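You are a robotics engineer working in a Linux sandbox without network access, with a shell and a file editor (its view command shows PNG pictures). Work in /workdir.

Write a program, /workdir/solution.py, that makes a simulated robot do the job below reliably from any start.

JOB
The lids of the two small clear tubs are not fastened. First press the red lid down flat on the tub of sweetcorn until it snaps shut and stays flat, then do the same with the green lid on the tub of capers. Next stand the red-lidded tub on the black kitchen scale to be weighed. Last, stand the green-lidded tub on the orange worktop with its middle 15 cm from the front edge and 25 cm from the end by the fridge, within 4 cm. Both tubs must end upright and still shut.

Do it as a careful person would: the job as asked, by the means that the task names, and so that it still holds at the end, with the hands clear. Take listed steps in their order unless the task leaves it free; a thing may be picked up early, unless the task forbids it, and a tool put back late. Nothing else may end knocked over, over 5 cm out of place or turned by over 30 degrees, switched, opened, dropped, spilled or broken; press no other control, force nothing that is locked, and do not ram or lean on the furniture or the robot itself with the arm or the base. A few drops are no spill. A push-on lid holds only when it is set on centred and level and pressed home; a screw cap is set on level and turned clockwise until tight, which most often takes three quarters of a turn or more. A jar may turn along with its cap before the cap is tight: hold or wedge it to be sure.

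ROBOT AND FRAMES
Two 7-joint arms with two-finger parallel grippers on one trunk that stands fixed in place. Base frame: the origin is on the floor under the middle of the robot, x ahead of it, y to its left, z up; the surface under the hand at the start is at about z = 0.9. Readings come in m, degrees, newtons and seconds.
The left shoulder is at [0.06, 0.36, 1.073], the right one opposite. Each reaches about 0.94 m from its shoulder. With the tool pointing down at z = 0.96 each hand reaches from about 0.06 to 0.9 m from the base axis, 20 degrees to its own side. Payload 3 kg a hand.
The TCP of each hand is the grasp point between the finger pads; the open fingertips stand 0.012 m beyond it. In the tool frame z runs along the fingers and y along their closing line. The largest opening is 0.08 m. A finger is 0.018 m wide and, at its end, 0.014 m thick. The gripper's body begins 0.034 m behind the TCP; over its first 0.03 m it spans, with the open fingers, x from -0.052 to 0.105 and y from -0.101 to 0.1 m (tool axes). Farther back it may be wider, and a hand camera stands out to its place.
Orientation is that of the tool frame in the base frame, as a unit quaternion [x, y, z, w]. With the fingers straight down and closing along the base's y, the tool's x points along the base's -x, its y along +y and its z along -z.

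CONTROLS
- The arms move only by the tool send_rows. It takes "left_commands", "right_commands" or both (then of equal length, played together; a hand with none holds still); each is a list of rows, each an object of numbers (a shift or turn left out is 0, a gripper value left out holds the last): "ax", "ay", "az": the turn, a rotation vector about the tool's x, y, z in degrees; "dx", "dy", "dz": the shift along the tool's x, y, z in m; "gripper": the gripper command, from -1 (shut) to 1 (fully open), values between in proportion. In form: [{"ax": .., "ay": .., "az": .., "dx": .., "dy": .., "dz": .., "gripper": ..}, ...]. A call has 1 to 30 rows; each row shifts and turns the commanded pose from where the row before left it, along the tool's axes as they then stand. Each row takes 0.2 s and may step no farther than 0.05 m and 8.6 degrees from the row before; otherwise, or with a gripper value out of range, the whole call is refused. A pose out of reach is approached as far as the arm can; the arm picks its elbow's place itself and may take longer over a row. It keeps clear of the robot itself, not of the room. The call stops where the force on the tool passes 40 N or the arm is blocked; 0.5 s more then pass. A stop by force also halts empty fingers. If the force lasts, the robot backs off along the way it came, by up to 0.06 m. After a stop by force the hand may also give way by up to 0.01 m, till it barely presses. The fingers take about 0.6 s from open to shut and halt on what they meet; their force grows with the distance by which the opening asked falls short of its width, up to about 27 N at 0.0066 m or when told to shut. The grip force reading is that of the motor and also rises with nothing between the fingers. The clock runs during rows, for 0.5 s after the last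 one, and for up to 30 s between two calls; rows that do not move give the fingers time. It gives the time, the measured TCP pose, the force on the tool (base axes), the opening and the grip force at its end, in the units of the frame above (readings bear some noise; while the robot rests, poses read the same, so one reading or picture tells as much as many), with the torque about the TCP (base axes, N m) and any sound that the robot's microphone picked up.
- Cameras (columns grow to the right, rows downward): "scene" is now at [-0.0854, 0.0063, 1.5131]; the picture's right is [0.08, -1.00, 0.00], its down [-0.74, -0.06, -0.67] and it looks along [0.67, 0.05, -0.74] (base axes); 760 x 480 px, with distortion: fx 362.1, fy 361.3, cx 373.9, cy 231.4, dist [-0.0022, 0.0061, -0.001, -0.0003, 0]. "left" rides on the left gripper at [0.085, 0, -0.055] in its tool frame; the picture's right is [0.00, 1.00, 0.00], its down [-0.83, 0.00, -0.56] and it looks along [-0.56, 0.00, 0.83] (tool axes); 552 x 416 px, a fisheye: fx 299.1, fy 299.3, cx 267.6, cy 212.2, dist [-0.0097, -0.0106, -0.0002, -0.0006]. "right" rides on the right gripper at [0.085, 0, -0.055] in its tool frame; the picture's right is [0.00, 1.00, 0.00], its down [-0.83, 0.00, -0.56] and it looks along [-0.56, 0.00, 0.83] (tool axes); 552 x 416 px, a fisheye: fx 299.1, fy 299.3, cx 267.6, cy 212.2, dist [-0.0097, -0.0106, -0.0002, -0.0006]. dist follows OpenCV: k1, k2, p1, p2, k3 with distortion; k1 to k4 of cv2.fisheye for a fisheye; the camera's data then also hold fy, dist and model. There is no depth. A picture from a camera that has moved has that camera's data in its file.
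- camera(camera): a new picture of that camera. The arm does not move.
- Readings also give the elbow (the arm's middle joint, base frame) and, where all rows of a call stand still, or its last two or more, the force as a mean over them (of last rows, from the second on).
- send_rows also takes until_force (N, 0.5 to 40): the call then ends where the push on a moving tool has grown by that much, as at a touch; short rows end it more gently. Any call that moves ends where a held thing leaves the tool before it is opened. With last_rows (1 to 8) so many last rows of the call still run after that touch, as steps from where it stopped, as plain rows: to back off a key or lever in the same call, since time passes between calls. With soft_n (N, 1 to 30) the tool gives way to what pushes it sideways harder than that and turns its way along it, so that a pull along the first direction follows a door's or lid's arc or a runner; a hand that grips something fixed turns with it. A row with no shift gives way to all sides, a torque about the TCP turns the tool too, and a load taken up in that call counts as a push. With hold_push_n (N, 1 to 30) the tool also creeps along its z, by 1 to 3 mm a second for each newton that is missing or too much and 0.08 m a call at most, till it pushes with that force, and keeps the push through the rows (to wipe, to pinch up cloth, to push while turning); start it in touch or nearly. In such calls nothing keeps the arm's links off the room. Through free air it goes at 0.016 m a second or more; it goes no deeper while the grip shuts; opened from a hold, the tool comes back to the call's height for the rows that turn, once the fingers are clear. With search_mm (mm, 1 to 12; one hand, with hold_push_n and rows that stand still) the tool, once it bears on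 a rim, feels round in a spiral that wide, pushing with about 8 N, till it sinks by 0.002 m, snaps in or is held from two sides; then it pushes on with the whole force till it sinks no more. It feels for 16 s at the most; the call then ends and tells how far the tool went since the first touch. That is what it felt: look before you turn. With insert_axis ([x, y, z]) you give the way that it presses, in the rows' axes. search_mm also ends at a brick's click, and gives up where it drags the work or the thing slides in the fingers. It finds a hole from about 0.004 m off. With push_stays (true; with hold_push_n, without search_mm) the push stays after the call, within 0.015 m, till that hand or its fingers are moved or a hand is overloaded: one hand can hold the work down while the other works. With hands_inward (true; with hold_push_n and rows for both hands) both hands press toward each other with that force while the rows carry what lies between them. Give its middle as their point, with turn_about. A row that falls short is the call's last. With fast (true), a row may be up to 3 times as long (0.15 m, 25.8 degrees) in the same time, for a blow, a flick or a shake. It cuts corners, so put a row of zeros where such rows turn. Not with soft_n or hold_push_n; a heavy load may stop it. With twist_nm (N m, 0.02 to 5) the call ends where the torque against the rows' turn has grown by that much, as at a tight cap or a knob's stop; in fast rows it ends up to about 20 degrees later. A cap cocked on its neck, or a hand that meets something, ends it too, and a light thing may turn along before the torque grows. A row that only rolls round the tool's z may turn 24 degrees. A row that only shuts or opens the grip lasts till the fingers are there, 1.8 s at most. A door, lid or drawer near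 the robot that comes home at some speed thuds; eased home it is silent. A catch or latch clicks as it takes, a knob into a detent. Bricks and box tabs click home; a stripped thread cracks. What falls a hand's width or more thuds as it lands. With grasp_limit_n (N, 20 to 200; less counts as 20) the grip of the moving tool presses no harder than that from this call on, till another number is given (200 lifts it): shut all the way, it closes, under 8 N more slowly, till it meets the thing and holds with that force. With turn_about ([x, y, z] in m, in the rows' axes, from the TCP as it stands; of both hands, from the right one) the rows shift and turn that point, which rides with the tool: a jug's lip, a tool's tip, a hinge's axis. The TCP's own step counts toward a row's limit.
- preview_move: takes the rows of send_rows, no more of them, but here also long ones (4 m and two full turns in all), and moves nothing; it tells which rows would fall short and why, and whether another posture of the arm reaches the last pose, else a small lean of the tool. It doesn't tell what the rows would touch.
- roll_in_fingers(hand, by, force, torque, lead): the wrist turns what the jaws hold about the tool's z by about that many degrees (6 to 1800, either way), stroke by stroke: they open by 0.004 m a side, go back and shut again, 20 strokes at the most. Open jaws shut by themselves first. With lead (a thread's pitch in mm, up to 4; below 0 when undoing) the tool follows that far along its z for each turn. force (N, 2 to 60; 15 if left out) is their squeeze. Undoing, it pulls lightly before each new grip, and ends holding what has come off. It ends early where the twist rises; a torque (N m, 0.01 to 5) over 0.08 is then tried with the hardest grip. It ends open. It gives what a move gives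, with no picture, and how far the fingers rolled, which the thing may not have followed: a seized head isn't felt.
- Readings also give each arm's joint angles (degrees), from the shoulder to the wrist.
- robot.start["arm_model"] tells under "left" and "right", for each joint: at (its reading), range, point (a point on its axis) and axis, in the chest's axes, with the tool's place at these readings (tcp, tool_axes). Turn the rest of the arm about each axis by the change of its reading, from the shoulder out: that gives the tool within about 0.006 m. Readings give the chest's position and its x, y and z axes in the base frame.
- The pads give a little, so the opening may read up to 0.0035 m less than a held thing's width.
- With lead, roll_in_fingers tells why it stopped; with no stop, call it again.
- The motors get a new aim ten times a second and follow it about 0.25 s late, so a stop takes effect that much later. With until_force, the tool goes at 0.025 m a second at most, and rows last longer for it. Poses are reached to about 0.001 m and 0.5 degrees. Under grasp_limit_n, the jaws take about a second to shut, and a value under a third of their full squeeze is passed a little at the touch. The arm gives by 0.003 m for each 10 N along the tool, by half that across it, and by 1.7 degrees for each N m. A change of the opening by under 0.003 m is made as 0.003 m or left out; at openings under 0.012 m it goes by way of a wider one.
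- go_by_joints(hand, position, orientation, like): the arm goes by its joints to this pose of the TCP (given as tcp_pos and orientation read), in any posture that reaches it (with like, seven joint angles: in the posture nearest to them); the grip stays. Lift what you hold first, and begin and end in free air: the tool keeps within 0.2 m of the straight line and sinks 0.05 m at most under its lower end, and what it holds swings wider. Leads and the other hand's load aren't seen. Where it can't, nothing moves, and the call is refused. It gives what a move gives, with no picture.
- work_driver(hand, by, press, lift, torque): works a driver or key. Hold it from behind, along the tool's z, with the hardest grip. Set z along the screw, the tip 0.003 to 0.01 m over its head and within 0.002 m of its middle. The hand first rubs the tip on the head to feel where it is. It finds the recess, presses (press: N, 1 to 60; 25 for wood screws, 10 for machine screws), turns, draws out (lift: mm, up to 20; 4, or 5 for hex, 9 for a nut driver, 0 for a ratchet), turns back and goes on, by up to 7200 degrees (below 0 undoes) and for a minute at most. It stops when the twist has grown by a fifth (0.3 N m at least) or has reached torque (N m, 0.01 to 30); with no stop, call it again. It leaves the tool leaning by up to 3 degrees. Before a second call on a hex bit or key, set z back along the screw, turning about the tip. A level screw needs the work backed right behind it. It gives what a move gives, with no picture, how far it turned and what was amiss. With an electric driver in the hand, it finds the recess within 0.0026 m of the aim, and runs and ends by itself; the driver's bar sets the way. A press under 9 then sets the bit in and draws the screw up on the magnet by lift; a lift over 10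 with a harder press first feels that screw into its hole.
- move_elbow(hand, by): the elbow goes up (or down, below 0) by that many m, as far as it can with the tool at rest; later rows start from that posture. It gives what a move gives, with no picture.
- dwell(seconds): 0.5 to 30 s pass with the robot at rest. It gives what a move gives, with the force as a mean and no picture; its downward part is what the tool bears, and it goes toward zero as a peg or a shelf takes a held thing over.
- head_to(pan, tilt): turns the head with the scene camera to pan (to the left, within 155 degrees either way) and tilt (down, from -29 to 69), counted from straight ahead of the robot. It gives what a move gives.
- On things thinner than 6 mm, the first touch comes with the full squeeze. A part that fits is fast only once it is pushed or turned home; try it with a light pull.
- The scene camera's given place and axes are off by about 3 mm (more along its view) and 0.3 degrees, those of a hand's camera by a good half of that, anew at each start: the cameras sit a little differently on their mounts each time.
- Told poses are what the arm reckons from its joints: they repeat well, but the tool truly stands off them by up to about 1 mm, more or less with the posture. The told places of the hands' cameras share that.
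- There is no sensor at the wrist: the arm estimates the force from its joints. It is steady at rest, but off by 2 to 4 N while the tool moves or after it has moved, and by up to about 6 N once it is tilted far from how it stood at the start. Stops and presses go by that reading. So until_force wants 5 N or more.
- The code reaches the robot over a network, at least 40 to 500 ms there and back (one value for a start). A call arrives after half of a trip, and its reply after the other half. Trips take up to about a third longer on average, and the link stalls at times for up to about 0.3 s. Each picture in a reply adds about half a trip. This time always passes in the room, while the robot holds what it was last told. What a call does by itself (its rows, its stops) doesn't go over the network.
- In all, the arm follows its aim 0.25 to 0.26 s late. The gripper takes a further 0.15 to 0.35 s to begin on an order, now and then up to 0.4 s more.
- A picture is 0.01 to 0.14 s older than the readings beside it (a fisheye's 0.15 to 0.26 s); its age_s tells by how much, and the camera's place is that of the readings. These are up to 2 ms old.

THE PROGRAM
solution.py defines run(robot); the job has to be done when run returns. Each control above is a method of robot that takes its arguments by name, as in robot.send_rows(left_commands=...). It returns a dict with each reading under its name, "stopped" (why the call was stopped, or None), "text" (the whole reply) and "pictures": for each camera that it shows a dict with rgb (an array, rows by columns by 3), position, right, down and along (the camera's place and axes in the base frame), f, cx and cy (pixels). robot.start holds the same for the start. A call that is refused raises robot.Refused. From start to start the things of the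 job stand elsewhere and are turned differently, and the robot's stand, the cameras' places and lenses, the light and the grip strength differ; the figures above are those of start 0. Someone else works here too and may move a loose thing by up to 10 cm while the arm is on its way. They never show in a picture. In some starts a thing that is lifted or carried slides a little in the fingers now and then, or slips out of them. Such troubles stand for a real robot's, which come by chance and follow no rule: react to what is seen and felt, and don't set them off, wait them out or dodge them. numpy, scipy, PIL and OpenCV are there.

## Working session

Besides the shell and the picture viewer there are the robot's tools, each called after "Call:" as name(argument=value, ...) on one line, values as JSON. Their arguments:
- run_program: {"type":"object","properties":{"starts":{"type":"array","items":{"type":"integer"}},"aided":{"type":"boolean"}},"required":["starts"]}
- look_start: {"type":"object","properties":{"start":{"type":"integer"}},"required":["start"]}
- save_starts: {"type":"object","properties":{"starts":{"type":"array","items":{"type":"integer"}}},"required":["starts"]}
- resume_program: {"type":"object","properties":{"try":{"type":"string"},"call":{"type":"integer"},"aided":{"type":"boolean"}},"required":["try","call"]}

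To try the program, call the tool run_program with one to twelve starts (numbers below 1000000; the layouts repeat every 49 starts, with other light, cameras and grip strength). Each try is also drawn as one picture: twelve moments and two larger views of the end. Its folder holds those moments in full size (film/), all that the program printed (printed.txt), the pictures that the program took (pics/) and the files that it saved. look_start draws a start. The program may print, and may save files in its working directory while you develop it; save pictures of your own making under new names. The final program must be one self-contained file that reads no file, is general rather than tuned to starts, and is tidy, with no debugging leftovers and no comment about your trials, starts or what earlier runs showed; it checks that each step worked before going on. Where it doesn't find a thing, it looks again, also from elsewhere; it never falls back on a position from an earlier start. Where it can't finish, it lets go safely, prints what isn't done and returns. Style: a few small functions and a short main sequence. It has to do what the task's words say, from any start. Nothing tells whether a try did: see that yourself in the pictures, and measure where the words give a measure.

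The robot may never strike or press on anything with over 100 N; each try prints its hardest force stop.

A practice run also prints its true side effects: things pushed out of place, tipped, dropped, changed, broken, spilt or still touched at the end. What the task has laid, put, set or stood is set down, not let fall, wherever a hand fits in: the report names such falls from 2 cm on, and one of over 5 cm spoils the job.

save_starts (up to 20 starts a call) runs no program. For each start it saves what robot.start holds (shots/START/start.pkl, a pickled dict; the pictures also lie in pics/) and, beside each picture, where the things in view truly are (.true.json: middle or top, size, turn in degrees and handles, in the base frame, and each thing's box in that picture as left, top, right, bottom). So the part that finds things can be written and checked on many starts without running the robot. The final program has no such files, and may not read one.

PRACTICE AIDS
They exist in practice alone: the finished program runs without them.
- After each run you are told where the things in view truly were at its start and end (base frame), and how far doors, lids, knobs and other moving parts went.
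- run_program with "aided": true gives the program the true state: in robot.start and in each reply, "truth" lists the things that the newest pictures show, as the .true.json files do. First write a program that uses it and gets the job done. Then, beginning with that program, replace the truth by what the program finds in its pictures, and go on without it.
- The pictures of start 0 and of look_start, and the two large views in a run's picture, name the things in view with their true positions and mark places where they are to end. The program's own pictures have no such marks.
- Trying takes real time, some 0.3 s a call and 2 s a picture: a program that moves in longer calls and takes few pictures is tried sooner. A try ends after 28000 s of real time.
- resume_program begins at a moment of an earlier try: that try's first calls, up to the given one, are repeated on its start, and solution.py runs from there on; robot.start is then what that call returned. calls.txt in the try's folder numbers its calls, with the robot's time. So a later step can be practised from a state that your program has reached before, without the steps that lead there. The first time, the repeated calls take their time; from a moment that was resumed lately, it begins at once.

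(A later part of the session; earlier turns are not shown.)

```bash
cd /workdir; d=$(ls -d runs/* | tail -1); echo $d; sed 's/::.*//' $d/notes.txt | cut -c1-200
```

```text
runs/007_start2
    #1 2s l [450.5, 400.3, 1199.7] F[-2, 3, -2] gap80  
    #2 4s r [449.9, -399.7, 1200.4] F[-1, 0, 1] gap80  
#5 6s find_lid red -> Lid[605, 96, 946] y13.7 t17.1 d138 m0.81 
    #6 10s l [604.3, 96.8, 1065.2] F[-1, 3, -2] gap80  
#7 10s find_lid red -> Lid[595, 96, 954] y11.9 t12.5 d151 m0.39 
    #8 11s l [518.4, 78.8, 1002.4] F[-3, 2, 0] gap0  
    #9 14s l [518.4, 79.8, 949.0] F[-1, 1, 0] gap0  
    #10 17s l [543.2, 81.2, 948.3] F[-3, 1, -1] gap0  
    #11 17s l [517.9, 79.5, 947.9] F[1, 2, 1] gap0  
    #12 19s l [518.3, 79.4, 1020.3] F[-2, 0, -1] gap0  
#12 19s nudge_lid -> None 
    #13 20s l [594.8, 95.2, 1073.5] F[-2, 1, 0] gap80  
#14 20s find_lid red -> Lid[608, 96, 946] y11.6 t1.3 d21 m0.44 
    #15 22s l [607.7, 95.3, 985.8] F[0, 1, 0] gap0  
    #16 24s l [607.8, 96.0, 961.6] F[-2, 2, 1] gap0 ['stopped in row 9 (left hand): touch'] 
    #17 26s l [607.8, 95.8, 960.1] F[-6, 5, 15] gap0 ['heard: snap'] 
    #18 28s l [607.6, 96.2, 1011.3] F[-3, 0, -2] gap0  
#18 28s press_lid -> True 
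    #19 28s l [607.5, 96.1, 1020.0] F[-2, 0, 0] gap0  
    #20 30s l [608.2, 95.8, 1066.3] F[0, 2, -2] gap80  
#21 30s find_lid red -> Lid[607, 96, 945] y11.9 t1.3 d37 m0.33 
    #22 33s l [448.8, 399.5, 1200.0] F[-2, 0, -4] gap80  
#25 35s find_lid green -> Lid[598, -127, 946] y19.2 t10.4 d167 m0.69 
    #26 38s r [598.1, -126.5, 1064.5] F[-1, 0, 2] gap80  
#27 38s find_lid green -> Lid[589, -124, 952] y20.0 t12.6 d162 m0.34 
    #28 40s r [515.5, -151.9, 1003.8] F[0, 0, 1] gap0  
    #29 43s r [514.2, -151.0, 948.2] F[1, -1, 4] gap0  
    #30 46s r [541.3, -145.2, 948.5] F[0, 1, 2] gap0  
    #31 46s r [514.6, -151.5, 946.6] F[0, 0, 2] gap0  
    #32 48s r [514.7, -151.2, 1021.1] F[0, -1, 0] gap0  
#32 48s nudge_lid -> None 
    #33 49s r [588.8, -124.6, 1071.7] F[0, 0, 2] gap80  
#34 49s find_lid green -> Lid[603, -122, 944] y20.1 t0.3 d81 m0.37 
    #35 51s r [602.9, -121.7, 985.2] F[0, -2, 1] gap0  
    #36 53s r [603.3, -121.8, 962.3] F[0, -1, 2] gap0 ['stopped in row 9 (right hand): touch'] 
    #37 55s r [603.6, -121.7, 961.8] F[-2, -3, 16] gap0  
    #38 58s r [604.2, -121.3, 960.6] F[-8, -5, 31] gap0 ['heard: snap'] 
    #39 58s r [603.8, -121.4, 1004.6] F[-1, 1, 0] gap0  
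#39 58s press_lid -> True 
    #40 59s r [603.1, -121.4, 1019.4] F[-2, 0, 1] gap0  
    #41 61s r [603.5, -122.2, 1064.3] F[0, 0, 3] gap80  
#42 61s find_lid green -> Lid[603, -122, 943] y20.1 t0.6 d82 m0.31 
    #43 64s r [449.4, -399.6, 1201.1] F[-1, 0, 0] gap80  
#46 66s find_pan -> [865, 37, 918] 
#49 69s find_lid red -> Lid[607, 95, 946] y11.6 t1.7 d44 m1.07 
    #50 72s l [606.5, 95.5, 1066.1] F[-2, 0, -2] gap80  
#51 72s find_lid red -> Lid[607, 96, 946] y12.0 t1.3 d32 m0.35 
#52 72s plan_carry -> ([607, 96, 900], (12, 15, 0.02), [860, 39, 918], (-21.9, 15, 0.02)) 
    #53 74s l [528.5, 80.0, 995.3] F[0, 3, 0] gap80  
    #54 79s l [529.0, 79.4, 924.5] F[-1, 2, -1] gap80  
    #55 82s l [586.9, 91.3, 925.8] F[0, 1, 1] gap80  
    #56 84s l [587.0, 91.6, 925.4] F[0, 1, 1] gap62  
#56 84s take_tub -> True 
    #57 85s l [587.4, 92.0, 962.0] F[0, 1, -3] gap62  
    #58 88s l [840.9, 45.1, 962.7] F[-1, 3, 0] gap62  
    #59 91s l [841.5, 45.9, 942.4] F[0, 1, -1] gap62 ['stopped in row 9 (left hand): touch'] 
    #60 92s l [841.5, 45.9, 942.4] F[0, 1, -1] gap80  
    #61 93s l [841.6, 47.0, 943.0] F[1, 2, -1] gap80  
    #62 96s l [772.0, 74.0, 944.1] F[-1, 2, 2] gap80  
    #63 97s l [771.7, 73.9, 1020.1] F[-1, -1, -2] gap80  
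#63 97s carry_tub -> None 
    #64 98s l [756.1, 79.8, 1083.3] F[-1, 1, -1] gap80  
#65 98s find_lid red -> Lid[851, 42, 970] y157.8 t3.1 d-25 m1.09 
    #66 102s l [450.3, 400.9, 1200.2] F[0, 2, -2] gap80  
#69 104s find_spot -> [603, 295, 900] 
#72 107s find_lid green -> Lid[601, -122, 946] y16.2 t3.2 d1 m0.90 
    #73 111s l [601.7, -121.9, 1064.8] F[-2, 1, -2] gap80  
#74 111s find_lid green -> Lid[603, -121, 944] y20.1 t1.0 d55 m0.24 
#75 111s plan_carry -> ([603, -121, 900], (20.1, 0, 0), [603, 295, 900], (-6.78, 0, 0)) 
    #76 113s l [527.9, -147.8, 993.9] F[-1, 0, -1] gap80  
    #77 116s l [525.9, -148.7, 922.8] F[-1, 3, 0] gap80  
    #78 120s l [602.8, -120.5, 922.9] F[-2, 0, 0] gap80  
    #79 122s l [602.4, -120.7, 923.3] F[-2, 0, -1] gap61  
#79 122s take_tub -> True 
    #80 124s l [602.7, -121.3, 941.4] F[-1, 1, -3] gap61  
    #81 128s l [603.6, 295.1, 943.1] F[-1, 2, -2] gap61  
    #82 131s l [602.5, 294.7, 923.2] F[-2, 0, -1] gap61 ['stopped in row 9 (left hand): touch'] 
    #83 132s l [602.5, 294.7, 923.2] F[-2, 0, -1] gap80  
    #84 133s l [602.8, 296.0, 923.6] F[-1, 1, -1] gap80  
    #85 136s l [508.6, 308.1, 923.2] F[1, 0, -1] gap80  
    #86 137s l [508.3, 306.9, 1020.6] F[0, 1, -1] gap80  
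#86 137s carry_tub -> None 
    #87 139s l [603.1, 296.0, 1065.6] F[-1, 1, -1] gap80  
#88 139s find_lid green -> Lid[602, 294, 944] y173.2 t0.8 d-33 m0.28 
    #89 141s l [450.7, 399.9, 1199.9] F[-1, 2, -2] gap80  
```

View /workdir/runs/007_start2/film.png

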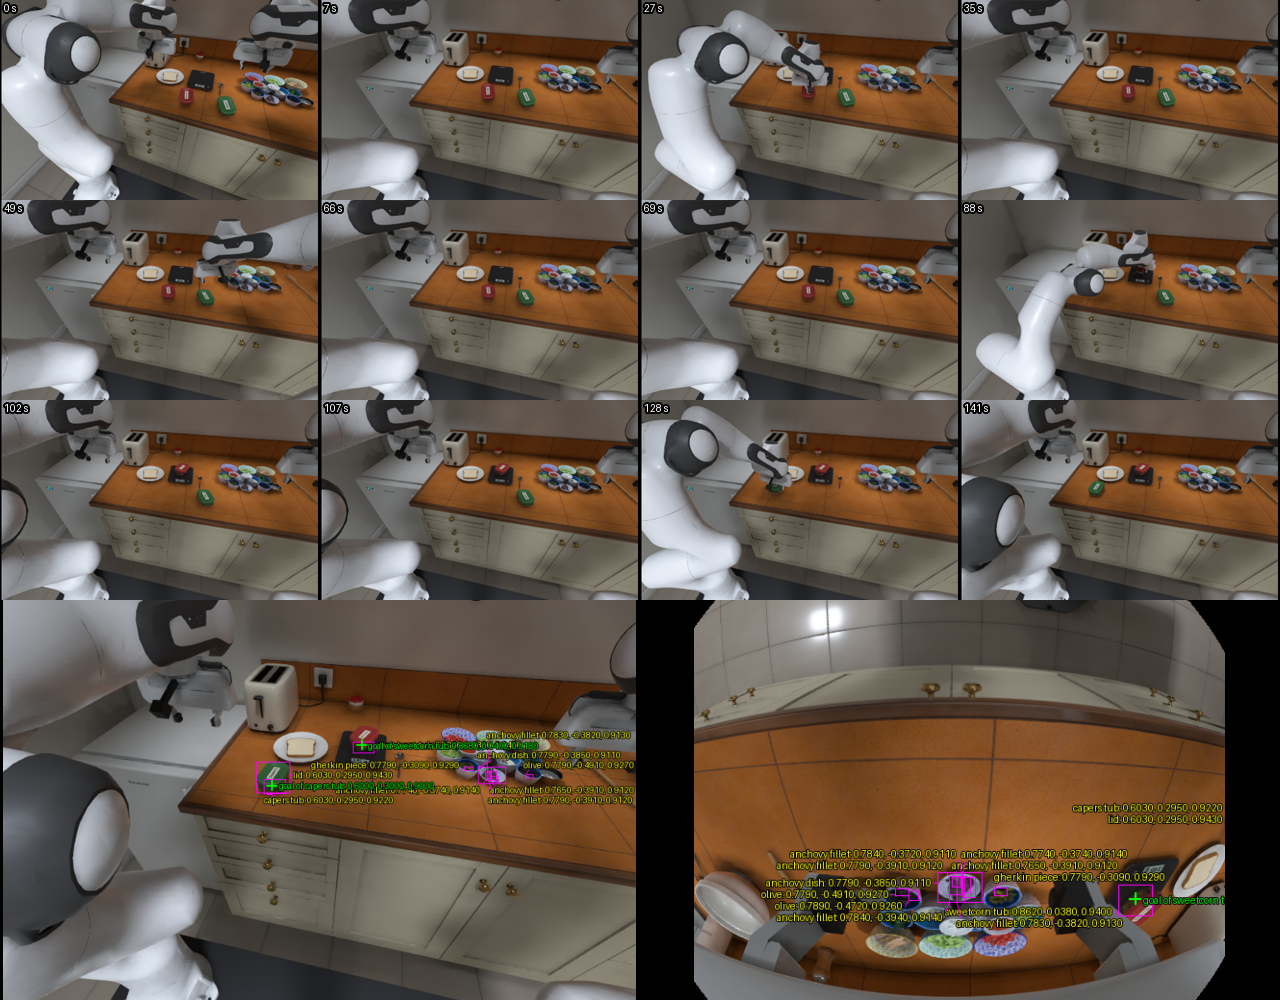

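```bash
cd /workdir; cat > dev/pics.py <<'E'
import sys,cv2,glob,numpy as np
d=sys.argv[1]; want=sys.argv[2:]
f=[x for x in sorted(glob.glob(d+'/pics/*.png')) if not want or any(w in x.split('/')[-1] for w in want)]
ims=[]
for x in f:
    im=cv2.resize(cv2.imread(x),(552,416)) if 'scene' not in x else cv2.imread(x)[0:416,130:682].copy()
    cv2.putText(im,x.split('/')[-1],(60,20),0,0.6,(0,255,255),2); ims.append(im)
while len(ims)%3: ims.append(np.zeros_like(ims[0]))
cv2.imwrite('dev/m.png',np.vstack([np.hstack(ims[i:i+3]) for i in range(0,len(ims),3)]))
E
ls runs/007_start2/pics | grep png | tr '\n' ' '
```

```text
000_left.png 000_right.png 000_scene.png 006_scene.png 008_left.png 017_left.png 025_left.png 030_scene.png 032_right.png 041_right.png 051_right.png 056_scene.png 059_scene.png 061_left.png 079_left.png 084_scene.png 087_scene.png 089_left.png 107_left.png 
```

Call:
run_program(starts=[0,1,3,4,5,6,7,8,9,10,11,12], aided=true)

```text
start 0: the program ran to its end; ended at 160 s after 88 calls; force stops 0; side effects: none; picture: runs/008_start0/film.png
truly, at the start (base frame, m): sweetcorn tub middle [0.505, 0.09, 0.922], turned 1.0 degrees; capers tub middle [0.53, -0.12, 0.922], turned -90.0 degrees; kitchen scale pan top [0.768, 0.04, 0.918], turned -90.0 degrees; left end of the worktop top [0.76, 0.22, 0.9], turned -90.0 degrees; lid middle [0.527, -0.127, 0.952], turned -89.0 degrees; gherkin piece middle [0.672, -0.294, 0.927], turned 126.0 degrees; gherkin piece middle [0.684, -0.287, 0.931], turned 54.0 degrees; gherkin piece middle [0.679, -0.309, 0.929], turned -108.0 degrees; slice of bread middle [0.709, 0.259, 0.913]; gherkin piece middle [0.697, -0.288, 0.93], turned 23.0 degrees; gherkin piece middle [0.689, -0.3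, 0.928], turned -69.0 degrees; gherkin piece middle [0.668, -0.321, 0.922], turned -56.0 degrees; lid middle [0.512, 0.087, 0.952], turned 2.0 degrees; gherkin piece middle [0.674, -0.309, 0.919], turned -96.0 degrees; side plate middle [0.71, 0.26, 0.91], turned -90.0 degrees; gherkin piece middle [0.677, -0.329, 0.929], turned -19.0 degrees
truly, at the end (base frame, m): sweetcorn tub middle [0.757, 0.044, 0.94], turned -24.0 degrees; capers tub middle [0.501, 0.295, 0.922], turned -9.0 degrees; kitchen scale pan top [0.768, 0.04, 0.918], turned -90.0 degrees; left end of the worktop top [0.76, 0.22, 0.9], turned -90.0 degrees; lid middle [0.501, 0.295, 0.943], turned -9.0 degrees; anchovy fillet middle [0.665, -0.391, 0.912], turned -91.0 degrees; gherkin piece middle [0.677, -0.329, 0.929], turned -19.0 degrees; anchovy fillet middle [0.674, -0.374, 0.914], turned -90.0 degrees; gherkin piece middle [0.679, -0.309, 0.929], turned -108.0 degrees; gherkin piece middle [0.672, -0.294, 0.927], turned 126.0 degrees; olive middle [0.679, -0.491, 0.927], turned -82.0 degrees; olive middle [0.689, -0.472, 0.926], turned -11.0 degrees; anchovy fillet middle [0.679, -0.391, 0.912], turned -93.0 degrees; anchovy dish middle [0.679, -0.385, 0.911], turned -90.0 degrees; anchovy fillet middle [0.683, -0.382, 0.913], turned -88.0 degrees; gherkin piece middle [0.684, -0.287, 0.931], turned 54.0 degrees
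truly, parts that move: kitchen scale tare button slides from 0 (shut) to 2 (open) mm: -0 at the start, -0 to -0 on the way, -0 at the end; top left unit drawer slides from 0 (shut) to 475 (open) mm: 0 at the start, 0 to 0 on the way, 0 at the end; toaster browning dial turns from 0 (shut) to 250 (open) degrees: 100 at the start, 100 to 100 on the way, 100 at the end; dial turns from 0 (shut) to 355 (open) degrees: 0 at the start, 0 to 0 on the way, 0 at the end; second left unit drawer slides from 0 (shut) to 475 (open) mm: 0 at the start, 0 to 0 on the way, 0 at the end
Done.

start 1: the program ran to its end; ended at 143 s after 90 calls; force stops 0; side effects: none; picture: runs/008_start1/film.png
truly, at the start (base frame, m): sweetcorn tub middle [0.578, 0.14, 0.922], turned -19.0 degrees; capers tub middle [0.58, -0.07, 0.922], turned -90.0 degrees; kitchen scale pan top [0.818, 0.09, 0.918], turned -90.0 degrees; left end of the worktop top [0.81, 0.27, 0.9], turned -90.0 degrees; lid middle [0.577, -0.077, 0.952], turned -89.0 degrees; kitchen scale tare button middle [0.714, 0.035, 0.919], slid to -0.0 (shut 0.0, open 0.002); lid middle [0.583, 0.135, 0.952], turned -18.0 degrees; gherkin piece middle [0.734, -0.237, 0.931], turned 54.0 degrees; gherkin piece middle [0.722, -0.244, 0.927], turned 126.0 degrees; teaspoon middle [0.74, -0.045, 0.907], turned -2.0 degrees; gherkin piece middle [0.747, -0.238, 0.93], turned 23.0 degrees; gherkin piece middle [0.729, -0.259, 0.929], turned -108.0 degrees; gherkin piece middle [0.739, -0.25, 0.928], turned -69.0 degrees; gherkin piece middle [0.718, -0.271, 0.922], turned -56.0 degrees; gherkin bowl middle [0.735, -0.257, 0.92], turned -90.0 degrees; gherkin piece middle [0.755, -0.256, 0.931], turned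 -159.0 degrees
truly, at the end (base frame, m): sweetcorn tub middle [0.819, 0.087, 0.94], turned -20.0 degrees; capers tub middle [0.552, 0.343, 0.922], turned -2.0 degrees; kitchen scale pan top [0.818, 0.09, 0.918], turned -90.0 degrees; left end of the worktop top [0.81, 0.27, 0.9], turned -90.0 degrees; lid middle [0.552, 0.343, 0.943], turned -2.0 degrees; olive middle [0.729, -0.441, 0.927], turned -82.0 degrees; anchovy fillet middle [0.715, -0.341, 0.912], turned -91.0 degrees; olive middle [0.739, -0.422, 0.926], turned -11.0 degrees; olive middle [0.742, -0.463, 0.931], turned 0.0 degrees; anchovy fillet middle [0.724, -0.324, 0.914], turned -90.0 degrees; gherkin piece middle [0.727, -0.279, 0.929], turned -19.0 degrees; olive bowl middle [0.74, -0.44, 0.92], turned -90.0 degrees; anchovy dish middle [0.729, -0.335, 0.911], turned -90.0 degrees; anchovy fillet middle [0.729, -0.341, 0.912], turned -93.0 degrees; olive middle [0.748, -0.438, 0.921], turned -96.0 degrees; anchovy fillet middle [0.733, -0.332, 0.913], turned -88.0 degrees
truly, parts that move: kitchen scale tare button slides from 0 (shut) to 2 (open) mm: -0 at the start, -0 to -0 on the way, -0 at the end; top left unit drawer slides from 0 (shut) to 475 (open) mm: 0 at the start, 0 to 0 on the way, 0 at the end; second left unit drawer slides from 0 (shut) to 475 (open) mm: 0 at the start, 0 to 0 on the way, 0 at the end; dial turns from 0 (shut) to 355 (open) degrees: 0 at the start, 0 to 0 on the way, 0 at the end; toaster browning dial turns from 0 (shut) to 250 (open) degrees: 100 at the start, 100 to 100 on the way, 100 at the end; toaster cancel button slides from 0 (shut) to 2 (open) mm: -0 at the start, -0 to -0 on the way, -0 at the end
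Done.

start 3: the program ran to its end; ended at 158 s after 89 calls; force stops 0; side effects: none; picture: runs/008_start3/film.png
truly, at the start (base frame, m): sweetcorn tub middle [0.641, 0.085, 0.922], turned 30.0 degrees; capers tub middle [0.63, -0.12, 0.922], turned -90.0 degrees; kitchen scale pan top [0.868, 0.04, 0.918], turned -90.0 degrees; left end of the worktop top [0.86, 0.22, 0.9], turned -90.0 degrees; lid middle [0.627, -0.127, 0.952], turned -89.0 degrees; gherkin piece middle [0.772, -0.294, 0.927], turned 126.0 degrees; gherkin piece middle [0.784, -0.287, 0.931], turned 54.0 degrees; gherkin piece middle [0.779, -0.309, 0.929], turned -108.0 degrees; gherkin piece middle [0.777, -0.329, 0.929], turned -19.0 degrees; gherkin piece middle [0.774, -0.309, 0.919], turned -96.0 degrees; gherkin piece middle [0.789, -0.3, 0.928], turned -69.0 degrees; gherkin piece middle [0.797, -0.288, 0.93], turned 23.0 degrees; gherkin bowl middle [0.785, -0.307, 0.92], turned -90.0 degrees; gherkin piece middle [0.795, -0.319, 0.926], turned -119.0 degrees; gherkin piece middle [0.803, -0.298, 0.927], turned 21.0 degrees; gherkin piece middle [0.805, -0.306, 0.931], turned -159.0 degrees
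truly, at the end (base frame, m): sweetcorn tub middle [0.861, 0.04, 0.94], turned -22.0 degrees; capers tub middle [0.605, 0.293, 0.922], turned -7.0 degrees; kitchen scale pan top [0.868, 0.04, 0.918], turned -90.0 degrees; left end of the worktop top [0.86, 0.22, 0.9], turned -90.0 degrees; lid middle [0.605, 0.293, 0.943], turned -7.0 degrees; anchovy fillet middle [0.765, -0.391, 0.912], turned -91.0 degrees; gherkin piece middle [0.777, -0.329, 0.929], turned -19.0 degrees; anchovy fillet middle [0.774, -0.374, 0.914], turned -90.0 degrees; gherkin piece middle [0.779, -0.309, 0.929], turned -108.0 degrees; olive middle [0.779, -0.491, 0.927], turned -82.0 degrees; anchovy dish middle [0.779, -0.385, 0.911], turned -90.0 degrees; anchovy fillet middle [0.779, -0.391, 0.912], turned -93.0 degrees; olive middle [0.789, -0.472, 0.926], turned -11.0 degrees; anchovy fillet middle [0.783, -0.382, 0.913], turned -88.0 degrees; anchovy fillet middle [0.784, -0.394, 0.914], turned -90.0 degrees; anchovy fillet middle [0.786, -0.398, 0.909], turned -93.0 degrees
truly, parts that move: kitchen scale tare button slides from 0 (shut) to 2 (open) mm: -0 at the start, -0 to -0 on the way, -0 at the end; top left unit drawer slides from 0 (shut) to 475 (open) mm: 0 at the start, 0 to 0 on the way, 0 at the end; toaster browning dial turns from 0 (shut) to 250 (open) degrees: 100 at the start, 100 to 100 on the way, 100 at the end; toaster cancel button slides from 0 (shut) to 2 (open) mm: -0 at the start, -0 to -0 on the way, -0 at the end; second left unit drawer slides from 0 (shut) to 475 (open) mm: 0 at the start, 0 to 0 on the way, 0 at the end; toaster lever slides from 0 (shut) to 76 (open) mm: -0 at the start, -0 to -0 on the way, -0 at the end; dial turns from 0 (shut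) to 355 (open) degrees: 0 at the start, 0 to 0 on the way, 0 at the end
Done.

start 4: the program ran to its end; ended at 144 s after 89 calls; force stops 0; side effects: none; picture: runs/008_start4/film.png
truly, at the start (base frame, m): sweetcorn tub middle [0.53, 0.1, 0.922], turned -90.0 degrees; capers tub middle [0.494, -0.106, 0.922], turned 170.0 degrees; kitchen scale pan top [0.768, 0.04, 0.918], turned -90.0 degrees; left end of the worktop top [0.76, 0.22, 0.9], turned -90.0 degrees; lid middle [0.488, -0.102, 0.952], turned 171.0 degrees; lid middle [0.527, 0.093, 0.952], turned -89.0 degrees; kitchen scale tare button middle [0.664, -0.015, 0.919], slid to -0.0 (shut 0.0, open 0.002); gherkin piece middle [0.684, -0.287, 0.931], turned 54.0 degrees; teaspoon middle [0.69, -0.095, 0.907], turned -2.0 degrees; gherkin piece middle [0.697, -0.288, 0.93], turned 23.0 degrees; gherkin piece middle [0.679, -0.309, 0.929], turned -108.0 degrees; gherkin piece middle [0.689, -0.3, 0.928], turned -69.0 degrees; slice of bread middle [0.709, 0.259, 0.913]; gherkin piece middle [0.668, -0.321, 0.922], turned -56.0 degrees; side plate middle [0.71, 0.26, 0.91], turned -90.0 degrees; gherkin bowl middle [0.685, -0.307, 0.92], turned -90.0 degrees
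truly, at the end (base frame, m): sweetcorn tub middle [0.755, 0.047, 0.94], turned -24.0 degrees; capers tub middle [0.498, 0.3, 0.922], turned 172.0 degrees; kitchen scale pan top [0.768, 0.04, 0.918], turned -90.0 degrees; left end of the worktop top [0.76, 0.22, 0.9], turned -90.0 degrees; lid middle [0.498, 0.3, 0.943], turned 172.0 degrees; anchovy fillet middle [0.665, -0.391, 0.912], turned -91.0 degrees; gherkin piece middle [0.677, -0.329, 0.929], turned -19.0 degrees; anchovy fillet middle [0.674, -0.374, 0.914], turned -90.0 degrees; gherkin piece middle [0.679, -0.309, 0.929], turned -108.0 degrees; olive middle [0.679, -0.491, 0.927], turned -82.0 degrees; gherkin piece middle [0.672, -0.294, 0.927], turned 126.0 degrees; olive middle [0.689, -0.472, 0.926], turned -11.0 degrees; anchovy fillet middle [0.679, -0.391, 0.912], turned -93.0 degrees; anchovy dish middle [0.679, -0.385, 0.911], turned -90.0 degrees; anchovy fillet middle [0.683, -0.382, 0.913], turned -88.0 degrees; gherkin piece middle [0.684, -0.287, 0.931], turned 54.0 degrees
truly, parts that move: kitchen scale tare button slides from 0 (shut) to 2 (open) mm: -0 at the start, -0 to -0 on the way, -0 at the end; top left unit drawer slides from 0 (shut) to 475 (open) mm: 0 at the start, 0 to 0 on the way, 0 at the end; toaster browning dial turns from 0 (shut) to 250 (open) degrees: 100 at the start, 100 to 100 on the way, 100 at the end; second left unit drawer slides from 0 (shut) to 475 (open) mm: 0 at the start, 0 to 0 on the way, 0 at the end; dial turns from 0 (shut) to 355 (open) degrees: 0 at the start, 0 to 0 on the way, 0 at the end; toaster cancel button slides from 0 (shut) to 2 (open) mm: -0 at the start, -0 to -0 on the way, -0 at the end
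Done.

start 5: the program ran to its end; ended at 141 s after 90 calls; force stops 0; side effects: none; picture: runs/008_start5/film.png
truly, at the start (base frame, m): sweetcorn tub middle [0.566, 0.085, 0.922], turned -168.0 degrees; capers tub middle [0.544, -0.112, 0.922], turned -174.0 degrees; kitchen scale pan top [0.818, 0.04, 0.918], turned -90.0 degrees; left end of the worktop top [0.81, 0.22, 0.9], turned -90.0 degrees; lid middle [0.537, -0.11, 0.952], turned -173.0 degrees; slice of bread middle [0.759, 0.259, 0.913]; lid middle [0.559, 0.086, 0.952], turned -167.0 degrees; side plate middle [0.76, 0.26, 0.91], turned -90.0 degrees; toaster browning dial middle [0.837, 0.4, 0.938], turned to 100.0 degrees (shut 0.0, open 250.0); gherkin piece middle [0.734, -0.287, 0.931], turned 54.0 degrees; gherkin piece middle [0.729, -0.309, 0.929], turned -108.0 degrees; gherkin piece middle [0.747, -0.288, 0.93], turned 23.0 degrees; gherkin piece middle [0.739, -0.3, 0.928], turned -69.0 degrees; gherkin piece middle [0.727, -0.329, 0.929], turned -19.0 degrees; gherkin bowl middle [0.735, -0.307, 0.92], turned -90.0 degrees; gherkin piece middle [0.755, -0.306, 0.931], turned -159.0 degrees
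truly, at the end (base frame, m): sweetcorn tub middle [0.81, 0.04, 0.94], turned 157.0 degrees; capers tub middle [0.551, 0.288, 0.922], turned 172.0 degrees; kitchen scale pan top [0.818, 0.04, 0.918], turned -90.0 degrees; left end of the worktop top [0.81, 0.22, 0.9], turned -90.0 degrees; lid middle [0.551, 0.288, 0.943], turned 172.0 degrees; anchovy fillet middle [0.715, -0.391, 0.912], turned -91.0 degrees; gherkin piece middle [0.727, -0.329, 0.929], turned -19.0 degrees; anchovy fillet middle [0.724, -0.374, 0.914], turned -90.0 degrees; gherkin piece middle [0.729, -0.309, 0.929], turned -108.0 degrees; olive middle [0.729, -0.491, 0.927], turned -82.0 degrees; olive middle [0.739, -0.472, 0.926], turned -11.0 degrees; anchovy dish middle [0.729, -0.385, 0.911], turned -90.0 degrees; anchovy fillet middle [0.729, -0.391, 0.912], turned -93.0 degrees; anchovy fillet middle [0.733, -0.382, 0.913], turned -88.0 degrees; anchovy fillet middle [0.734, -0.394, 0.914], turned -90.0 degrees; anchovy fillet middle [0.734, -0.372, 0.911], turned -90.0 degrees
truly, parts that move: toaster browning dial turns from 0 (shut) to 250 (open) degrees: 100 at the start, 100 to 100 on the way, 100 at the end; kitchen scale tare button slides from 0 (shut) to 2 (open) mm: -0 at the start, -0 to -0 on the way, -0 at the end; top left unit drawer slides from 0 (shut) to 475 (open) mm: 0 at the start, 0 to 0 on the way, 0 at the end; second left unit drawer slides from 0 (shut) to 475 (open) mm: 0 at the start, 0 to 0 on the way, 0 at the end; dial turns from 0 (shut) to 355 (open) degrees: 0 at the start, 0 to 0 on the way, 0 at the end; toaster cancel button slides from 0 (shut) to 2 (open) mm: -0 at the start, -0 to -0 on the way, -0 at the end
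Done.

start 6: the program ran to its end; ended at 139 s after 90 calls; force stops 0; side effects: none; picture: runs/008_start6/film.png
truly, at the start (base frame, m): sweetcorn tub middle [0.573, 0.096, 0.922], turned 149.0 degrees; capers tub middle [0.58, -0.12, 0.922], turned -90.0 degrees; kitchen scale pan top [0.818, 0.04, 0.918], turned -90.0 degrees; left end of the worktop top [0.81, 0.22, 0.9], turned -90.0 degrees; lid middle [0.577, -0.127, 0.952], turned -89.0 degrees; gherkin piece middle [0.734, -0.287, 0.931], turned 54.0 degrees; gherkin piece middle [0.722, -0.294, 0.927], turned 126.0 degrees; gherkin piece middle [0.747, -0.288, 0.93], turned 23.0 degrees; lid middle [0.569, 0.102, 0.952], turned 150.0 degrees; gherkin piece middle [0.729, -0.309, 0.929], turned -108.0 degrees; gherkin piece middle [0.739, -0.3, 0.928], turned -69.0 degrees; gherkin piece middle [0.753, -0.298, 0.927], turned 21.0 degrees; gherkin piece middle [0.724, -0.309, 0.919], turned -96.0 degrees; chilli sauce dish middle [0.792, -0.306, 0.957], turned -90.0 degrees; gherkin piece middle [0.755, -0.306, 0.931], turned -159.0 degrees; gherkin piece middle [0.718, -0.321, 0.922], turned -56.0 degrees
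truly, at the end (base frame, m): sweetcorn tub middle [0.813, 0.038, 0.94], turned 156.0 degrees; capers tub middle [0.55, 0.293, 0.922], turned -8.0 degrees; kitchen scale pan top [0.818, 0.04, 0.918], turned -90.0 degrees; left end of the worktop top [0.81, 0.22, 0.9], turned -90.0 degrees; lid middle [0.55, 0.293, 0.943], turned -8.0 degrees; anchovy fillet middle [0.715, -0.391, 0.912], turned -91.0 degrees; gherkin piece middle [0.727, -0.329, 0.929], turned -19.0 degrees; anchovy fillet middle [0.724, -0.374, 0.914], turned -90.0 degrees; gherkin piece middle [0.729, -0.309, 0.929], turned -108.0 degrees; olive middle [0.729, -0.491, 0.927], turned -82.0 degrees; anchovy dish middle [0.729, -0.385, 0.911], turned -90.0 degrees; olive middle [0.739, -0.472, 0.926], turned -11.0 degrees; anchovy fillet middle [0.729, -0.391, 0.912], turned -93.0 degrees; anchovy fillet middle [0.733, -0.382, 0.913], turned -88.0 degrees; gherkin piece middle [0.734, -0.287, 0.931], turned 54.0 degrees; anchovy fillet middle [0.734, -0.394, 0.914], turned -90.0 degrees
truly, parts that move: kitchen scale tare button slides from 0 (shut) to 2 (open) mm: -0 at the start, -0 to -0 on the way, -0 at the end; top left unit drawer slides from 0 (shut) to 475 (open) mm: 0 at the start, 0 to 0 on the way, 0 at the end; second left unit drawer slides from 0 (shut) to 475 (open) mm: 0 at the start, 0 to 0 on the way, 0 at the end; dial turns from 0 (shut) to 355 (open) degrees: 0 at the start, 0 to 0 on the way, 0 at the end; toaster browning dial turns from 0 (shut) to 250 (open) degrees: 100 at the start, 100 to 100 on the way, 100 at the end
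Done.

start 7: the program ran to its end; ended at 152 s after 89 calls; force stops 0; side effects: none; picture: runs/008_start7/film.png
truly, at the start (base frame, m): sweetcorn tub middle [0.545, 0.035, 0.922], turned 167.0 degrees; capers tub middle [0.557, -0.178, 0.922], turned -178.0 degrees; kitchen scale pan top [0.818, -0.01, 0.918], turned -90.0 degrees; left end of the worktop top [0.81, 0.17, 0.9], turned -90.0 degrees; lid middle [0.55, -0.176, 0.952], turned -177.0 degrees; lid middle [0.539, 0.039, 0.952], turned 168.0 degrees; slice of bread middle [0.759, 0.209, 0.913]; kitchen scale tare button middle [0.714, -0.065, 0.919], slid to -0.0 (shut 0.0, open 0.002); gherkin piece middle [0.734, -0.337, 0.931], turned 54.0 degrees; side plate middle [0.76, 0.21, 0.91], turned -90.0 degrees; gherkin piece middle [0.729, -0.359, 0.929], turned -108.0 degrees; gherkin piece middle [0.747, -0.338, 0.93], turned 23.0 degrees; gherkin piece middle [0.739, -0.35, 0.928], turned -69.0 degrees; teaspoon middle [0.74, -0.145, 0.907], turned -2.0 degrees; gherkin piece middle [0.727, -0.379, 0.929], turned -19.0 degrees; gherkin bowl middle [0.735, -0.357, 0.92], turned -90.0 degrees
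truly, at the end (base frame, m): sweetcorn tub middle [0.82, -0.007, 0.94], turned 154.0 degrees; capers tub middle [0.552, 0.252, 0.922], turned 167.0 degrees; kitchen scale pan top [0.818, -0.01, 0.918], turned -90.0 degrees; left end of the worktop top [0.81, 0.17, 0.9], turned -90.0 degrees; lid middle [0.552, 0.252, 0.943], turned 168.0 degrees; gherkin piece middle [0.729, -0.359, 0.929], turned -108.0 degrees; anchovy fillet middle [0.715, -0.441, 0.912], turned -91.0 degrees; anchovy fillet middle [0.724, -0.424, 0.914], turned -90.0 degrees; gherkin piece middle [0.739, -0.35, 0.928], turned -69.0 degrees; gherkin bowl middle [0.735, -0.357, 0.92], turned -90.0 degrees; gherkin piece middle [0.745, -0.369, 0.926], turned -119.0 degrees; anchovy dish middle [0.729, -0.435, 0.911], turned -90.0 degrees; anchovy fillet middle [0.729, -0.441, 0.912], turned -93.0 degrees; anchovy fillet middle [0.733, -0.432, 0.913], turned -88.0 degrees; anchovy fillet middle [0.734, -0.422, 0.911], turned -90.0 degrees; gherkin piece middle [0.754, -0.369, 0.932], turned -114.0 degrees
truly, parts that move: kitchen scale tare button slides from 0 (shut) to 2 (open) mm: -0 at the start, -0 to -0 on the way, -0 at the end; top left unit drawer slides from 0 (shut) to 475 (open) mm: 0 at the start, 0 to 0 on the way, 0 at the end; second left unit drawer slides from 0 (shut) to 475 (open) mm: 0 at the start, 0 to 0 on the way, 0 at the end; dial turns from 0 (shut) to 355 (open) degrees: 0 at the start, 0 to 0 on the way, 0 at the end; toaster browning dial turns from 0 (shut) to 250 (open) degrees: 100 at the start, 100 to 100 on the way, 100 at the end; toaster cancel button slides from 0 (shut) to 2 (open) mm: -0 at the start, -0 to -0 on the way, -0 at the end
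Done.

start 8: the program ran to its end; ended at 152 s after 90 calls; force stops 0; side effects: none; picture: runs/008_start8/film.png
truly, at the start (base frame, m): sweetcorn tub middle [0.607, 0.134, 0.922], turned 168.0 degrees; capers tub middle [0.55, -0.087, 0.922], turned -148.0 degrees; kitchen scale pan top [0.818, 0.09, 0.918], turned -90.0 degrees; left end of the worktop top [0.81, 0.27, 0.9], turned -90.0 degrees; lid middle [0.543, -0.088, 0.952], turned -147.0 degrees; lid middle [0.601, 0.138, 0.952], turned 169.0 degrees; gherkin piece middle [0.722, -0.244, 0.927], turned 126.0 degrees; gherkin piece middle [0.734, -0.237, 0.931], turned 54.0 degrees; gherkin piece middle [0.729, -0.259, 0.929], turned -108.0 degrees; gherkin piece middle [0.747, -0.238, 0.93], turned 23.0 degrees; gherkin piece middle [0.739, -0.25, 0.928], turned -69.0 degrees; gherkin piece middle [0.727, -0.279, 0.929], turned -19.0 degrees; gherkin bowl middle [0.735, -0.257, 0.92], turned -90.0 degrees; gherkin piece middle [0.753, -0.248, 0.927], turned 21.0 degrees; gherkin piece middle [0.755, -0.256, 0.931], turned -159.0 degrees; gherkin piece middle [0.745, -0.269, 0.926], turned -119.0 degrees
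truly, at the end (base frame, m): sweetcorn tub middle [0.83, 0.093, 0.94], turned 160.0 degrees; capers tub middle [0.561, 0.351, 0.922], turned 179.0 degrees; kitchen scale pan top [0.818, 0.09, 0.918], turned -90.0 degrees; left end of the worktop top [0.81, 0.27, 0.9], turned -90.0 degrees; lid middle [0.561, 0.351, 0.943], turned 179.0 degrees; olive middle [0.729, -0.441, 0.927], turned -82.0 degrees; anchovy fillet middle [0.715, -0.341, 0.912], turned -91.0 degrees; olive middle [0.739, -0.422, 0.926], turned -11.0 degrees; olive middle [0.742, -0.463, 0.931], turned 0.0 degrees; anchovy fillet middle [0.724, -0.324, 0.914], turned -90.0 degrees; olive bowl middle [0.74, -0.44, 0.92], turned -90.0 degrees; gherkin piece middle [0.727, -0.279, 0.929], turned -19.0 degrees; anchovy dish middle [0.729, -0.335, 0.911], turned -90.0 degrees; anchovy fillet middle [0.729, -0.341, 0.912], turned -93.0 degrees; olive middle [0.748, -0.438, 0.921], turned -96.0 degrees; anchovy fillet middle [0.733, -0.332, 0.913], turned -88.0 degrees
truly, parts that move: kitchen scale tare button slides from 0 (shut) to 2 (open) mm: -0 at the start, -0 to -0 on the way, -0 at the end; top left unit drawer slides from 0 (shut) to 475 (open) mm: 0 at the start, 0 to 0 on the way, 0 at the end; toaster browning dial turns from 0 (shut) to 250 (open) degrees: 100 at the start, 100 to 100 on the way, 100 at the end; second left unit drawer slides from 0 (shut) to 475 (open) mm: 0 at the start, 0 to 0 on the way, 0 at the end; dial turns from 0 (shut) to 355 (open) degrees: 0 at the start, 0 to 0 on the way, 0 at the end; toaster cancel button slides from 0 (shut) to 2 (open) mm: -0 at the start, -0 to -0 on the way, -0 at the end
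Done.

start 9: the program ran to its end; ended at 145 s after 89 calls; force stops 0; side effects: none; picture: runs/008_start9/film.png
truly, at the start (base frame, m): sweetcorn tub middle [0.544, 0.083, 0.922], turned 164.0 degrees; capers tub middle [0.55, -0.111, 0.922], turned 175.0 degrees; kitchen scale pan top [0.818, 0.04, 0.918], turned -90.0 degrees; left end of the worktop top [0.81, 0.22, 0.9], turned -90.0 degrees; lid middle [0.544, -0.108, 0.952], turned 176.0 degrees; slice of bread middle [0.759, 0.259, 0.913]; side plate middle [0.76, 0.26, 0.91], turned -90.0 degrees; lid middle [0.538, 0.087, 0.952], turned 165.0 degrees; gherkin piece middle [0.734, -0.287, 0.931], turned 54.0 degrees; toaster browning dial middle [0.837, 0.4, 0.938], turned to 100.0 degrees (shut 0.0, open 250.0); kitchen scale tare button middle [0.714, -0.015, 0.919], slid to -0.0 (shut 0.0, open 0.002); gherkin piece middle [0.729, -0.309, 0.929], turned -108.0 degrees; gherkin piece middle [0.747, -0.288, 0.93], turned 23.0 degrees; gherkin piece middle [0.739, -0.3, 0.928], turned -69.0 degrees; gherkin piece middle [0.718, -0.321, 0.922], turned -56.0 degrees; gherkin piece middle [0.727, -0.329, 0.929], turned -19.0 degrees
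truly, at the end (base frame, m): sweetcorn tub middle [0.815, 0.043, 0.94], turned 157.0 degrees; capers tub middle [0.554, 0.304, 0.922], turned 174.0 degrees; kitchen scale pan top [0.818, 0.04, 0.918], turned -90.0 degrees; left end of the worktop top [0.81, 0.22, 0.9], turned -90.0 degrees; lid middle [0.554, 0.304, 0.943], turned 174.0 degrees; anchovy fillet middle [0.715, -0.391, 0.912], turned -91.0 degrees; gherkin piece middle [0.727, -0.329, 0.929], turned -19.0 degrees; anchovy fillet middle [0.724, -0.374, 0.914], turned -90.0 degrees; gherkin piece middle [0.729, -0.309, 0.929], turned -108.0 degrees; olive middle [0.729, -0.491, 0.927], turned -82.0 degrees; anchovy dish middle [0.729, -0.385, 0.911], turned -90.0 degrees; olive middle [0.739, -0.472, 0.926], turned -11.0 degrees; anchovy fillet middle [0.729, -0.391, 0.912], turned -93.0 degrees; anchovy fillet middle [0.733, -0.382, 0.913], turned -88.0 degrees; anchovy fillet middle [0.734, -0.394, 0.914], turned -90.0 degrees; anchovy fillet middle [0.734, -0.372, 0.911], turned -90.0 degrees
truly, parts that move: toaster browning dial turns from 0 (shut) to 250 (open) degrees: 100 at the start, 100 to 100 on the way, 100 at the end; kitchen scale tare button slides from 0 (shut) to 2 (open) mm: -0 at the start, -0 to -0 on the way, -0 at the end; top left unit drawer slides from 0 (shut) to 475 (open) mm: 0 at the start, 0 to 0 on the way, 0 at the end; second left unit drawer slides from 0 (shut) to 475 (open) mm: 0 at the start, 0 to 0 on the way, 0 at the end; dial turns from 0 (shut) to 355 (open) degrees: 0 at the start, 0 to 0 on the way, 0 at the end; toaster cancel button slides from 0 (shut) to 2 (open) mm: -0 at the start, -0 to -0 on the way, -0 at the end
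Done.

start 10: the program ran to its end; ended at 147 s after 90 calls; force stops 0; side effects: none; picture: runs/008_start10/film.png
truly, at the start (base frame, m): sweetcorn tub middle [0.614, 0.089, 0.922], turned -46.0 degrees; capers tub middle [0.606, -0.122, 0.922], turned 53.0 degrees; kitchen scale pan top [0.868, 0.04, 0.918], turned -90.0 degrees; left end of the worktop top [0.86, 0.22, 0.9], turned -90.0 degrees; lid middle [0.612, -0.118, 0.952], turned 54.0 degrees; slice of bread middle [0.809, 0.259, 0.913]; lid middle [0.617, 0.082, 0.952], turned -45.0 degrees; side plate middle [0.81, 0.26, 0.91], turned -90.0 degrees; toaster browning dial middle [0.887, 0.4, 0.938], turned to 100.0 degrees (shut 0.0, open 250.0); top left unit drawer middle [0.693, 0.3, 0.78], slid to 0.0 (shut 0.0, open 0.475); toaster cancel button middle [0.89, 0.46, 0.938], slid to -0.0 (shut 0.0, open 0.002); gherkin piece middle [0.784, -0.287, 0.931], turned 54.0 degrees; gherkin piece middle [0.779, -0.309, 0.929], turned -108.0 degrees; kitchen scale tare button middle [0.764, -0.015, 0.919], slid to -0.0 (shut 0.0, open 0.002); gherkin piece middle [0.777, -0.329, 0.929], turned -19.0 degrees; gherkin bowl middle [0.785, -0.307, 0.92], turned -90.0 degrees
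truly, at the end (base frame, m): sweetcorn tub middle [0.857, 0.045, 0.94], turned -22.0 degrees; capers tub middle [0.596, 0.299, 0.922], turned -7.0 degrees; kitchen scale pan top [0.868, 0.04, 0.918], turned -90.0 degrees; left end of the worktop top [0.86, 0.22, 0.9], turned -90.0 degrees; lid middle [0.596, 0.299, 0.943], turned -7.0 degrees; anchovy fillet middle [0.765, -0.391, 0.912], turned -91.0 degrees; gherkin piece middle [0.777, -0.329, 0.929], turned -19.0 degrees; anchovy fillet middle [0.774, -0.374, 0.914], turned -90.0 degrees; gherkin piece middle [0.779, -0.309, 0.929], turned -108.0 degrees; olive middle [0.779, -0.491, 0.927], turned -82.0 degrees; anchovy dish middle [0.779, -0.385, 0.911], turned -90.0 degrees; anchovy fillet middle [0.779, -0.391, 0.912], turned -93.0 degrees; olive middle [0.789, -0.472, 0.926], turned -11.0 degrees; anchovy fillet middle [0.783, -0.382, 0.913], turned -88.0 degrees; anchovy fillet middle [0.784, -0.394, 0.914], turned -90.0 degrees; anchovy fillet middle [0.784, -0.372, 0.911], turned -90.0 degrees
truly, parts that move: toaster browning dial turns from 0 (shut) to 250 (open) degrees: 100 at the start, 100 to 100 on the way, 100 at the end; top left unit drawer slides from 0 (shut) to 475 (open) mm: 0 at the start, 0 to 0 on the way, 0 at the end; toaster cancel button slides from 0 (shut) to 2 (open) mm: -0 at the start, -0 to -0 on the way, -0 at the end; kitchen scale tare button slides from 0 (shut) to 2 (open) mm: -0 at the start, -0 to -0 on the way, -0 at the end; second left unit drawer slides from 0 (shut) to 475 (open) mm: 0 at the start, 0 to 0 on the way, 0 at the end; dial turns from 0 (shut) to 355 (open) degrees: 0 at the start, 0 to 0 on the way, 0 at the end; toaster lever slides from 0 (shut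) to 76 (open) mm: -0 at the start, -0 to -0 on the way, -0 at the end
Done.

start 11: the program ran to its end; ended at 148 s after 88 calls; force stops 0; side effects: none; picture: runs/008_start11/film.png
truly, at the start (base frame, m): sweetcorn tub middle [0.63, 0.1, 0.922], turned -90.0 degrees; capers tub middle [0.635, -0.09, 0.922], turned -6.0 degrees; kitchen scale pan top [0.868, 0.04, 0.918], turned -90.0 degrees; left end of the worktop top [0.86, 0.22, 0.9], turned -90.0 degrees; lid middle [0.627, 0.093, 0.952], turned -89.0 degrees; slice of bread middle [0.809, 0.259, 0.913]; side plate middle [0.81, 0.26, 0.91], turned -90.0 degrees; lid middle [0.641, -0.094, 0.952], turned -5.0 degrees; gherkin piece middle [0.772, -0.294, 0.927], turned 126.0 degrees; gherkin piece middle [0.784, -0.287, 0.931], turned 54.0 degrees; gherkin piece middle [0.779, -0.309, 0.929], turned -108.0 degrees; gherkin piece middle [0.777, -0.329, 0.929], turned -19.0 degrees; gherkin piece middle [0.789, -0.3, 0.928], turned -69.0 degrees; gherkin piece middle [0.797, -0.288, 0.93], turned 23.0 degrees; toaster browning dial middle [0.887, 0.4, 0.938], turned to 100.0 degrees (shut 0.0, open 250.0); gherkin bowl middle [0.785, -0.307, 0.92], turned -90.0 degrees
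truly, at the end (base frame, m): sweetcorn tub middle [0.86, 0.042, 0.94], turned -22.0 degrees; capers tub middle [0.603, 0.296, 0.922], turned -7.0 degrees; kitchen scale pan top [0.868, 0.04, 0.918], turned -90.0 degrees; left end of the worktop top [0.86, 0.22, 0.9], turned -90.0 degrees; lid middle [0.603, 0.296, 0.943], turned -7.0 degrees; anchovy fillet middle [0.765, -0.391, 0.912], turned -91.0 degrees; gherkin piece middle [0.777, -0.329, 0.929], turned -19.0 degrees; anchovy fillet middle [0.774, -0.374, 0.914], turned -90.0 degrees; gherkin piece middle [0.779, -0.309, 0.929], turned -108.0 degrees; olive middle [0.779, -0.491, 0.927], turned -82.0 degrees; anchovy dish middle [0.779, -0.385, 0.911], turned -90.0 degrees; anchovy fillet middle [0.779, -0.391, 0.912], turned -93.0 degrees; olive middle [0.789, -0.472, 0.926], turned -11.0 degrees; anchovy fillet middle [0.783, -0.382, 0.913], turned -88.0 degrees; anchovy fillet middle [0.784, -0.394, 0.914], turned -90.0 degrees; anchovy fillet middle [0.784, -0.372, 0.911], turned -90.0 degrees
truly, parts that move: toaster browning dial turns from 0 (shut) to 250 (open) degrees: 100 at the start, 100 to 100 on the way, 100 at the end; kitchen scale tare button slides from 0 (shut) to 2 (open) mm: -0 at the start, -0 to -0 on the way, -0 at the end; top left unit drawer slides from 0 (shut) to 475 (open) mm: 0 at the start, 0 to 0 on the way, 0 at the end; second left unit drawer slides from 0 (shut) to 475 (open) mm: 0 at the start, 0 to 0 on the way, 0 at the end; toaster cancel button slides from 0 (shut) to 2 (open) mm: -0 at the start, -0 to -0 on the way, -0 at the end; dial turns from 0 (shut) to 355 (open) degrees: 0 at the start, 0 to 0 on the way, 0 at the end; toaster lever slides from 0 (shut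) to 76 (open) mm: -0 at the start, -0 to -0 on the way, -0 at the end
Done.

start 12: the program ran to its end; ended at 145 s after 90 calls; force stops 0; side effects: none; picture: runs/008_start12/film.png
truly, at the start (base frame, m): sweetcorn tub middle [0.597, 0.092, 0.922], turned 177.0 degrees; capers tub middle [0.63, -0.12, 0.922], turned -90.0 degrees; kitchen scale pan top [0.868, 0.04, 0.918], turned -90.0 degrees; left end of the worktop top [0.86, 0.22, 0.9], turned -90.0 degrees; lid middle [0.627, -0.127, 0.952], turned -89.0 degrees; lid middle [0.59, 0.095, 0.952], turned 178.0 degrees; kitchen scale tare button middle [0.764, -0.015, 0.919], slid to -0.0 (shut 0.0, open 0.002); gherkin piece middle [0.784, -0.287, 0.931], turned 54.0 degrees; gherkin piece middle [0.779, -0.309, 0.929], turned -108.0 degrees; gherkin piece middle [0.797, -0.288, 0.93], turned 23.0 degrees; gherkin bowl middle [0.785, -0.307, 0.92], turned -90.0 degrees; teaspoon middle [0.79, -0.095, 0.907], turned -2.0 degrees; gherkin piece middle [0.795, -0.319, 0.926], turned -119.0 degrees; gherkin piece middle [0.804, -0.319, 0.932], turned -114.0 degrees; slice of bread middle [0.809, 0.259, 0.913]; chilli sauce dish middle [0.842, -0.306, 0.957], turned -90.0 degrees
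truly, at the end (base frame, m): sweetcorn tub middle [0.862, 0.04, 0.94], turned 160.0 degrees; capers tub middle [0.598, 0.296, 0.922], turned -7.0 degrees; kitchen scale pan top [0.868, 0.04, 0.918], turned -90.0 degrees; left end of the worktop top [0.86, 0.22, 0.9], turned -90.0 degrees; lid middle [0.598, 0.296, 0.943], turned -7.0 degrees; anchovy fillet middle [0.765, -0.391, 0.912], turned -91.0 degrees; gherkin piece middle [0.777, -0.329, 0.929], turned -19.0 degrees; anchovy fillet middle [0.774, -0.374, 0.914], turned -90.0 degrees; gherkin piece middle [0.779, -0.309, 0.929], turned -108.0 degrees; olive middle [0.779, -0.491, 0.927], turned -82.0 degrees; anchovy dish middle [0.779, -0.385, 0.911], turned -90.0 degrees; anchovy fillet middle [0.779, -0.391, 0.912], turned -93.0 degrees; olive middle [0.789, -0.472, 0.926], turned -11.0 degrees; anchovy fillet middle [0.783, -0.382, 0.913], turned -88.0 degrees; anchovy fillet middle [0.784, -0.394, 0.914], turned -90.0 degrees; anchovy fillet middle [0.786, -0.398, 0.909], turned -93.0 degrees
truly, parts that move: kitchen scale tare button slides from 0 (shut) to 2 (open) mm: -0 at the start, -0 to -0 on the way, -0 at the end; top left unit drawer slides from 0 (shut) to 475 (open) mm: 0 at the start, 0 to 0 on the way, 0 at the end; second left unit drawer slides from 0 (shut) to 475 (open) mm: 0 at the start, 0 to 0 on the way, 0 at the end; toaster browning dial turns from 0 (shut) to 250 (open) degrees: 100 at the start, 100 to 100 on the way, 100 at the end; dial turns from 0 (shut) to 355 (open) degrees: 0 at the start, 0 to 0 on the way, 0 at the end; toaster lever slides from 0 (shut) to 76 (open) mm: -0 at the start, -0 to -0 on the way, -0 at the end
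Done.
```

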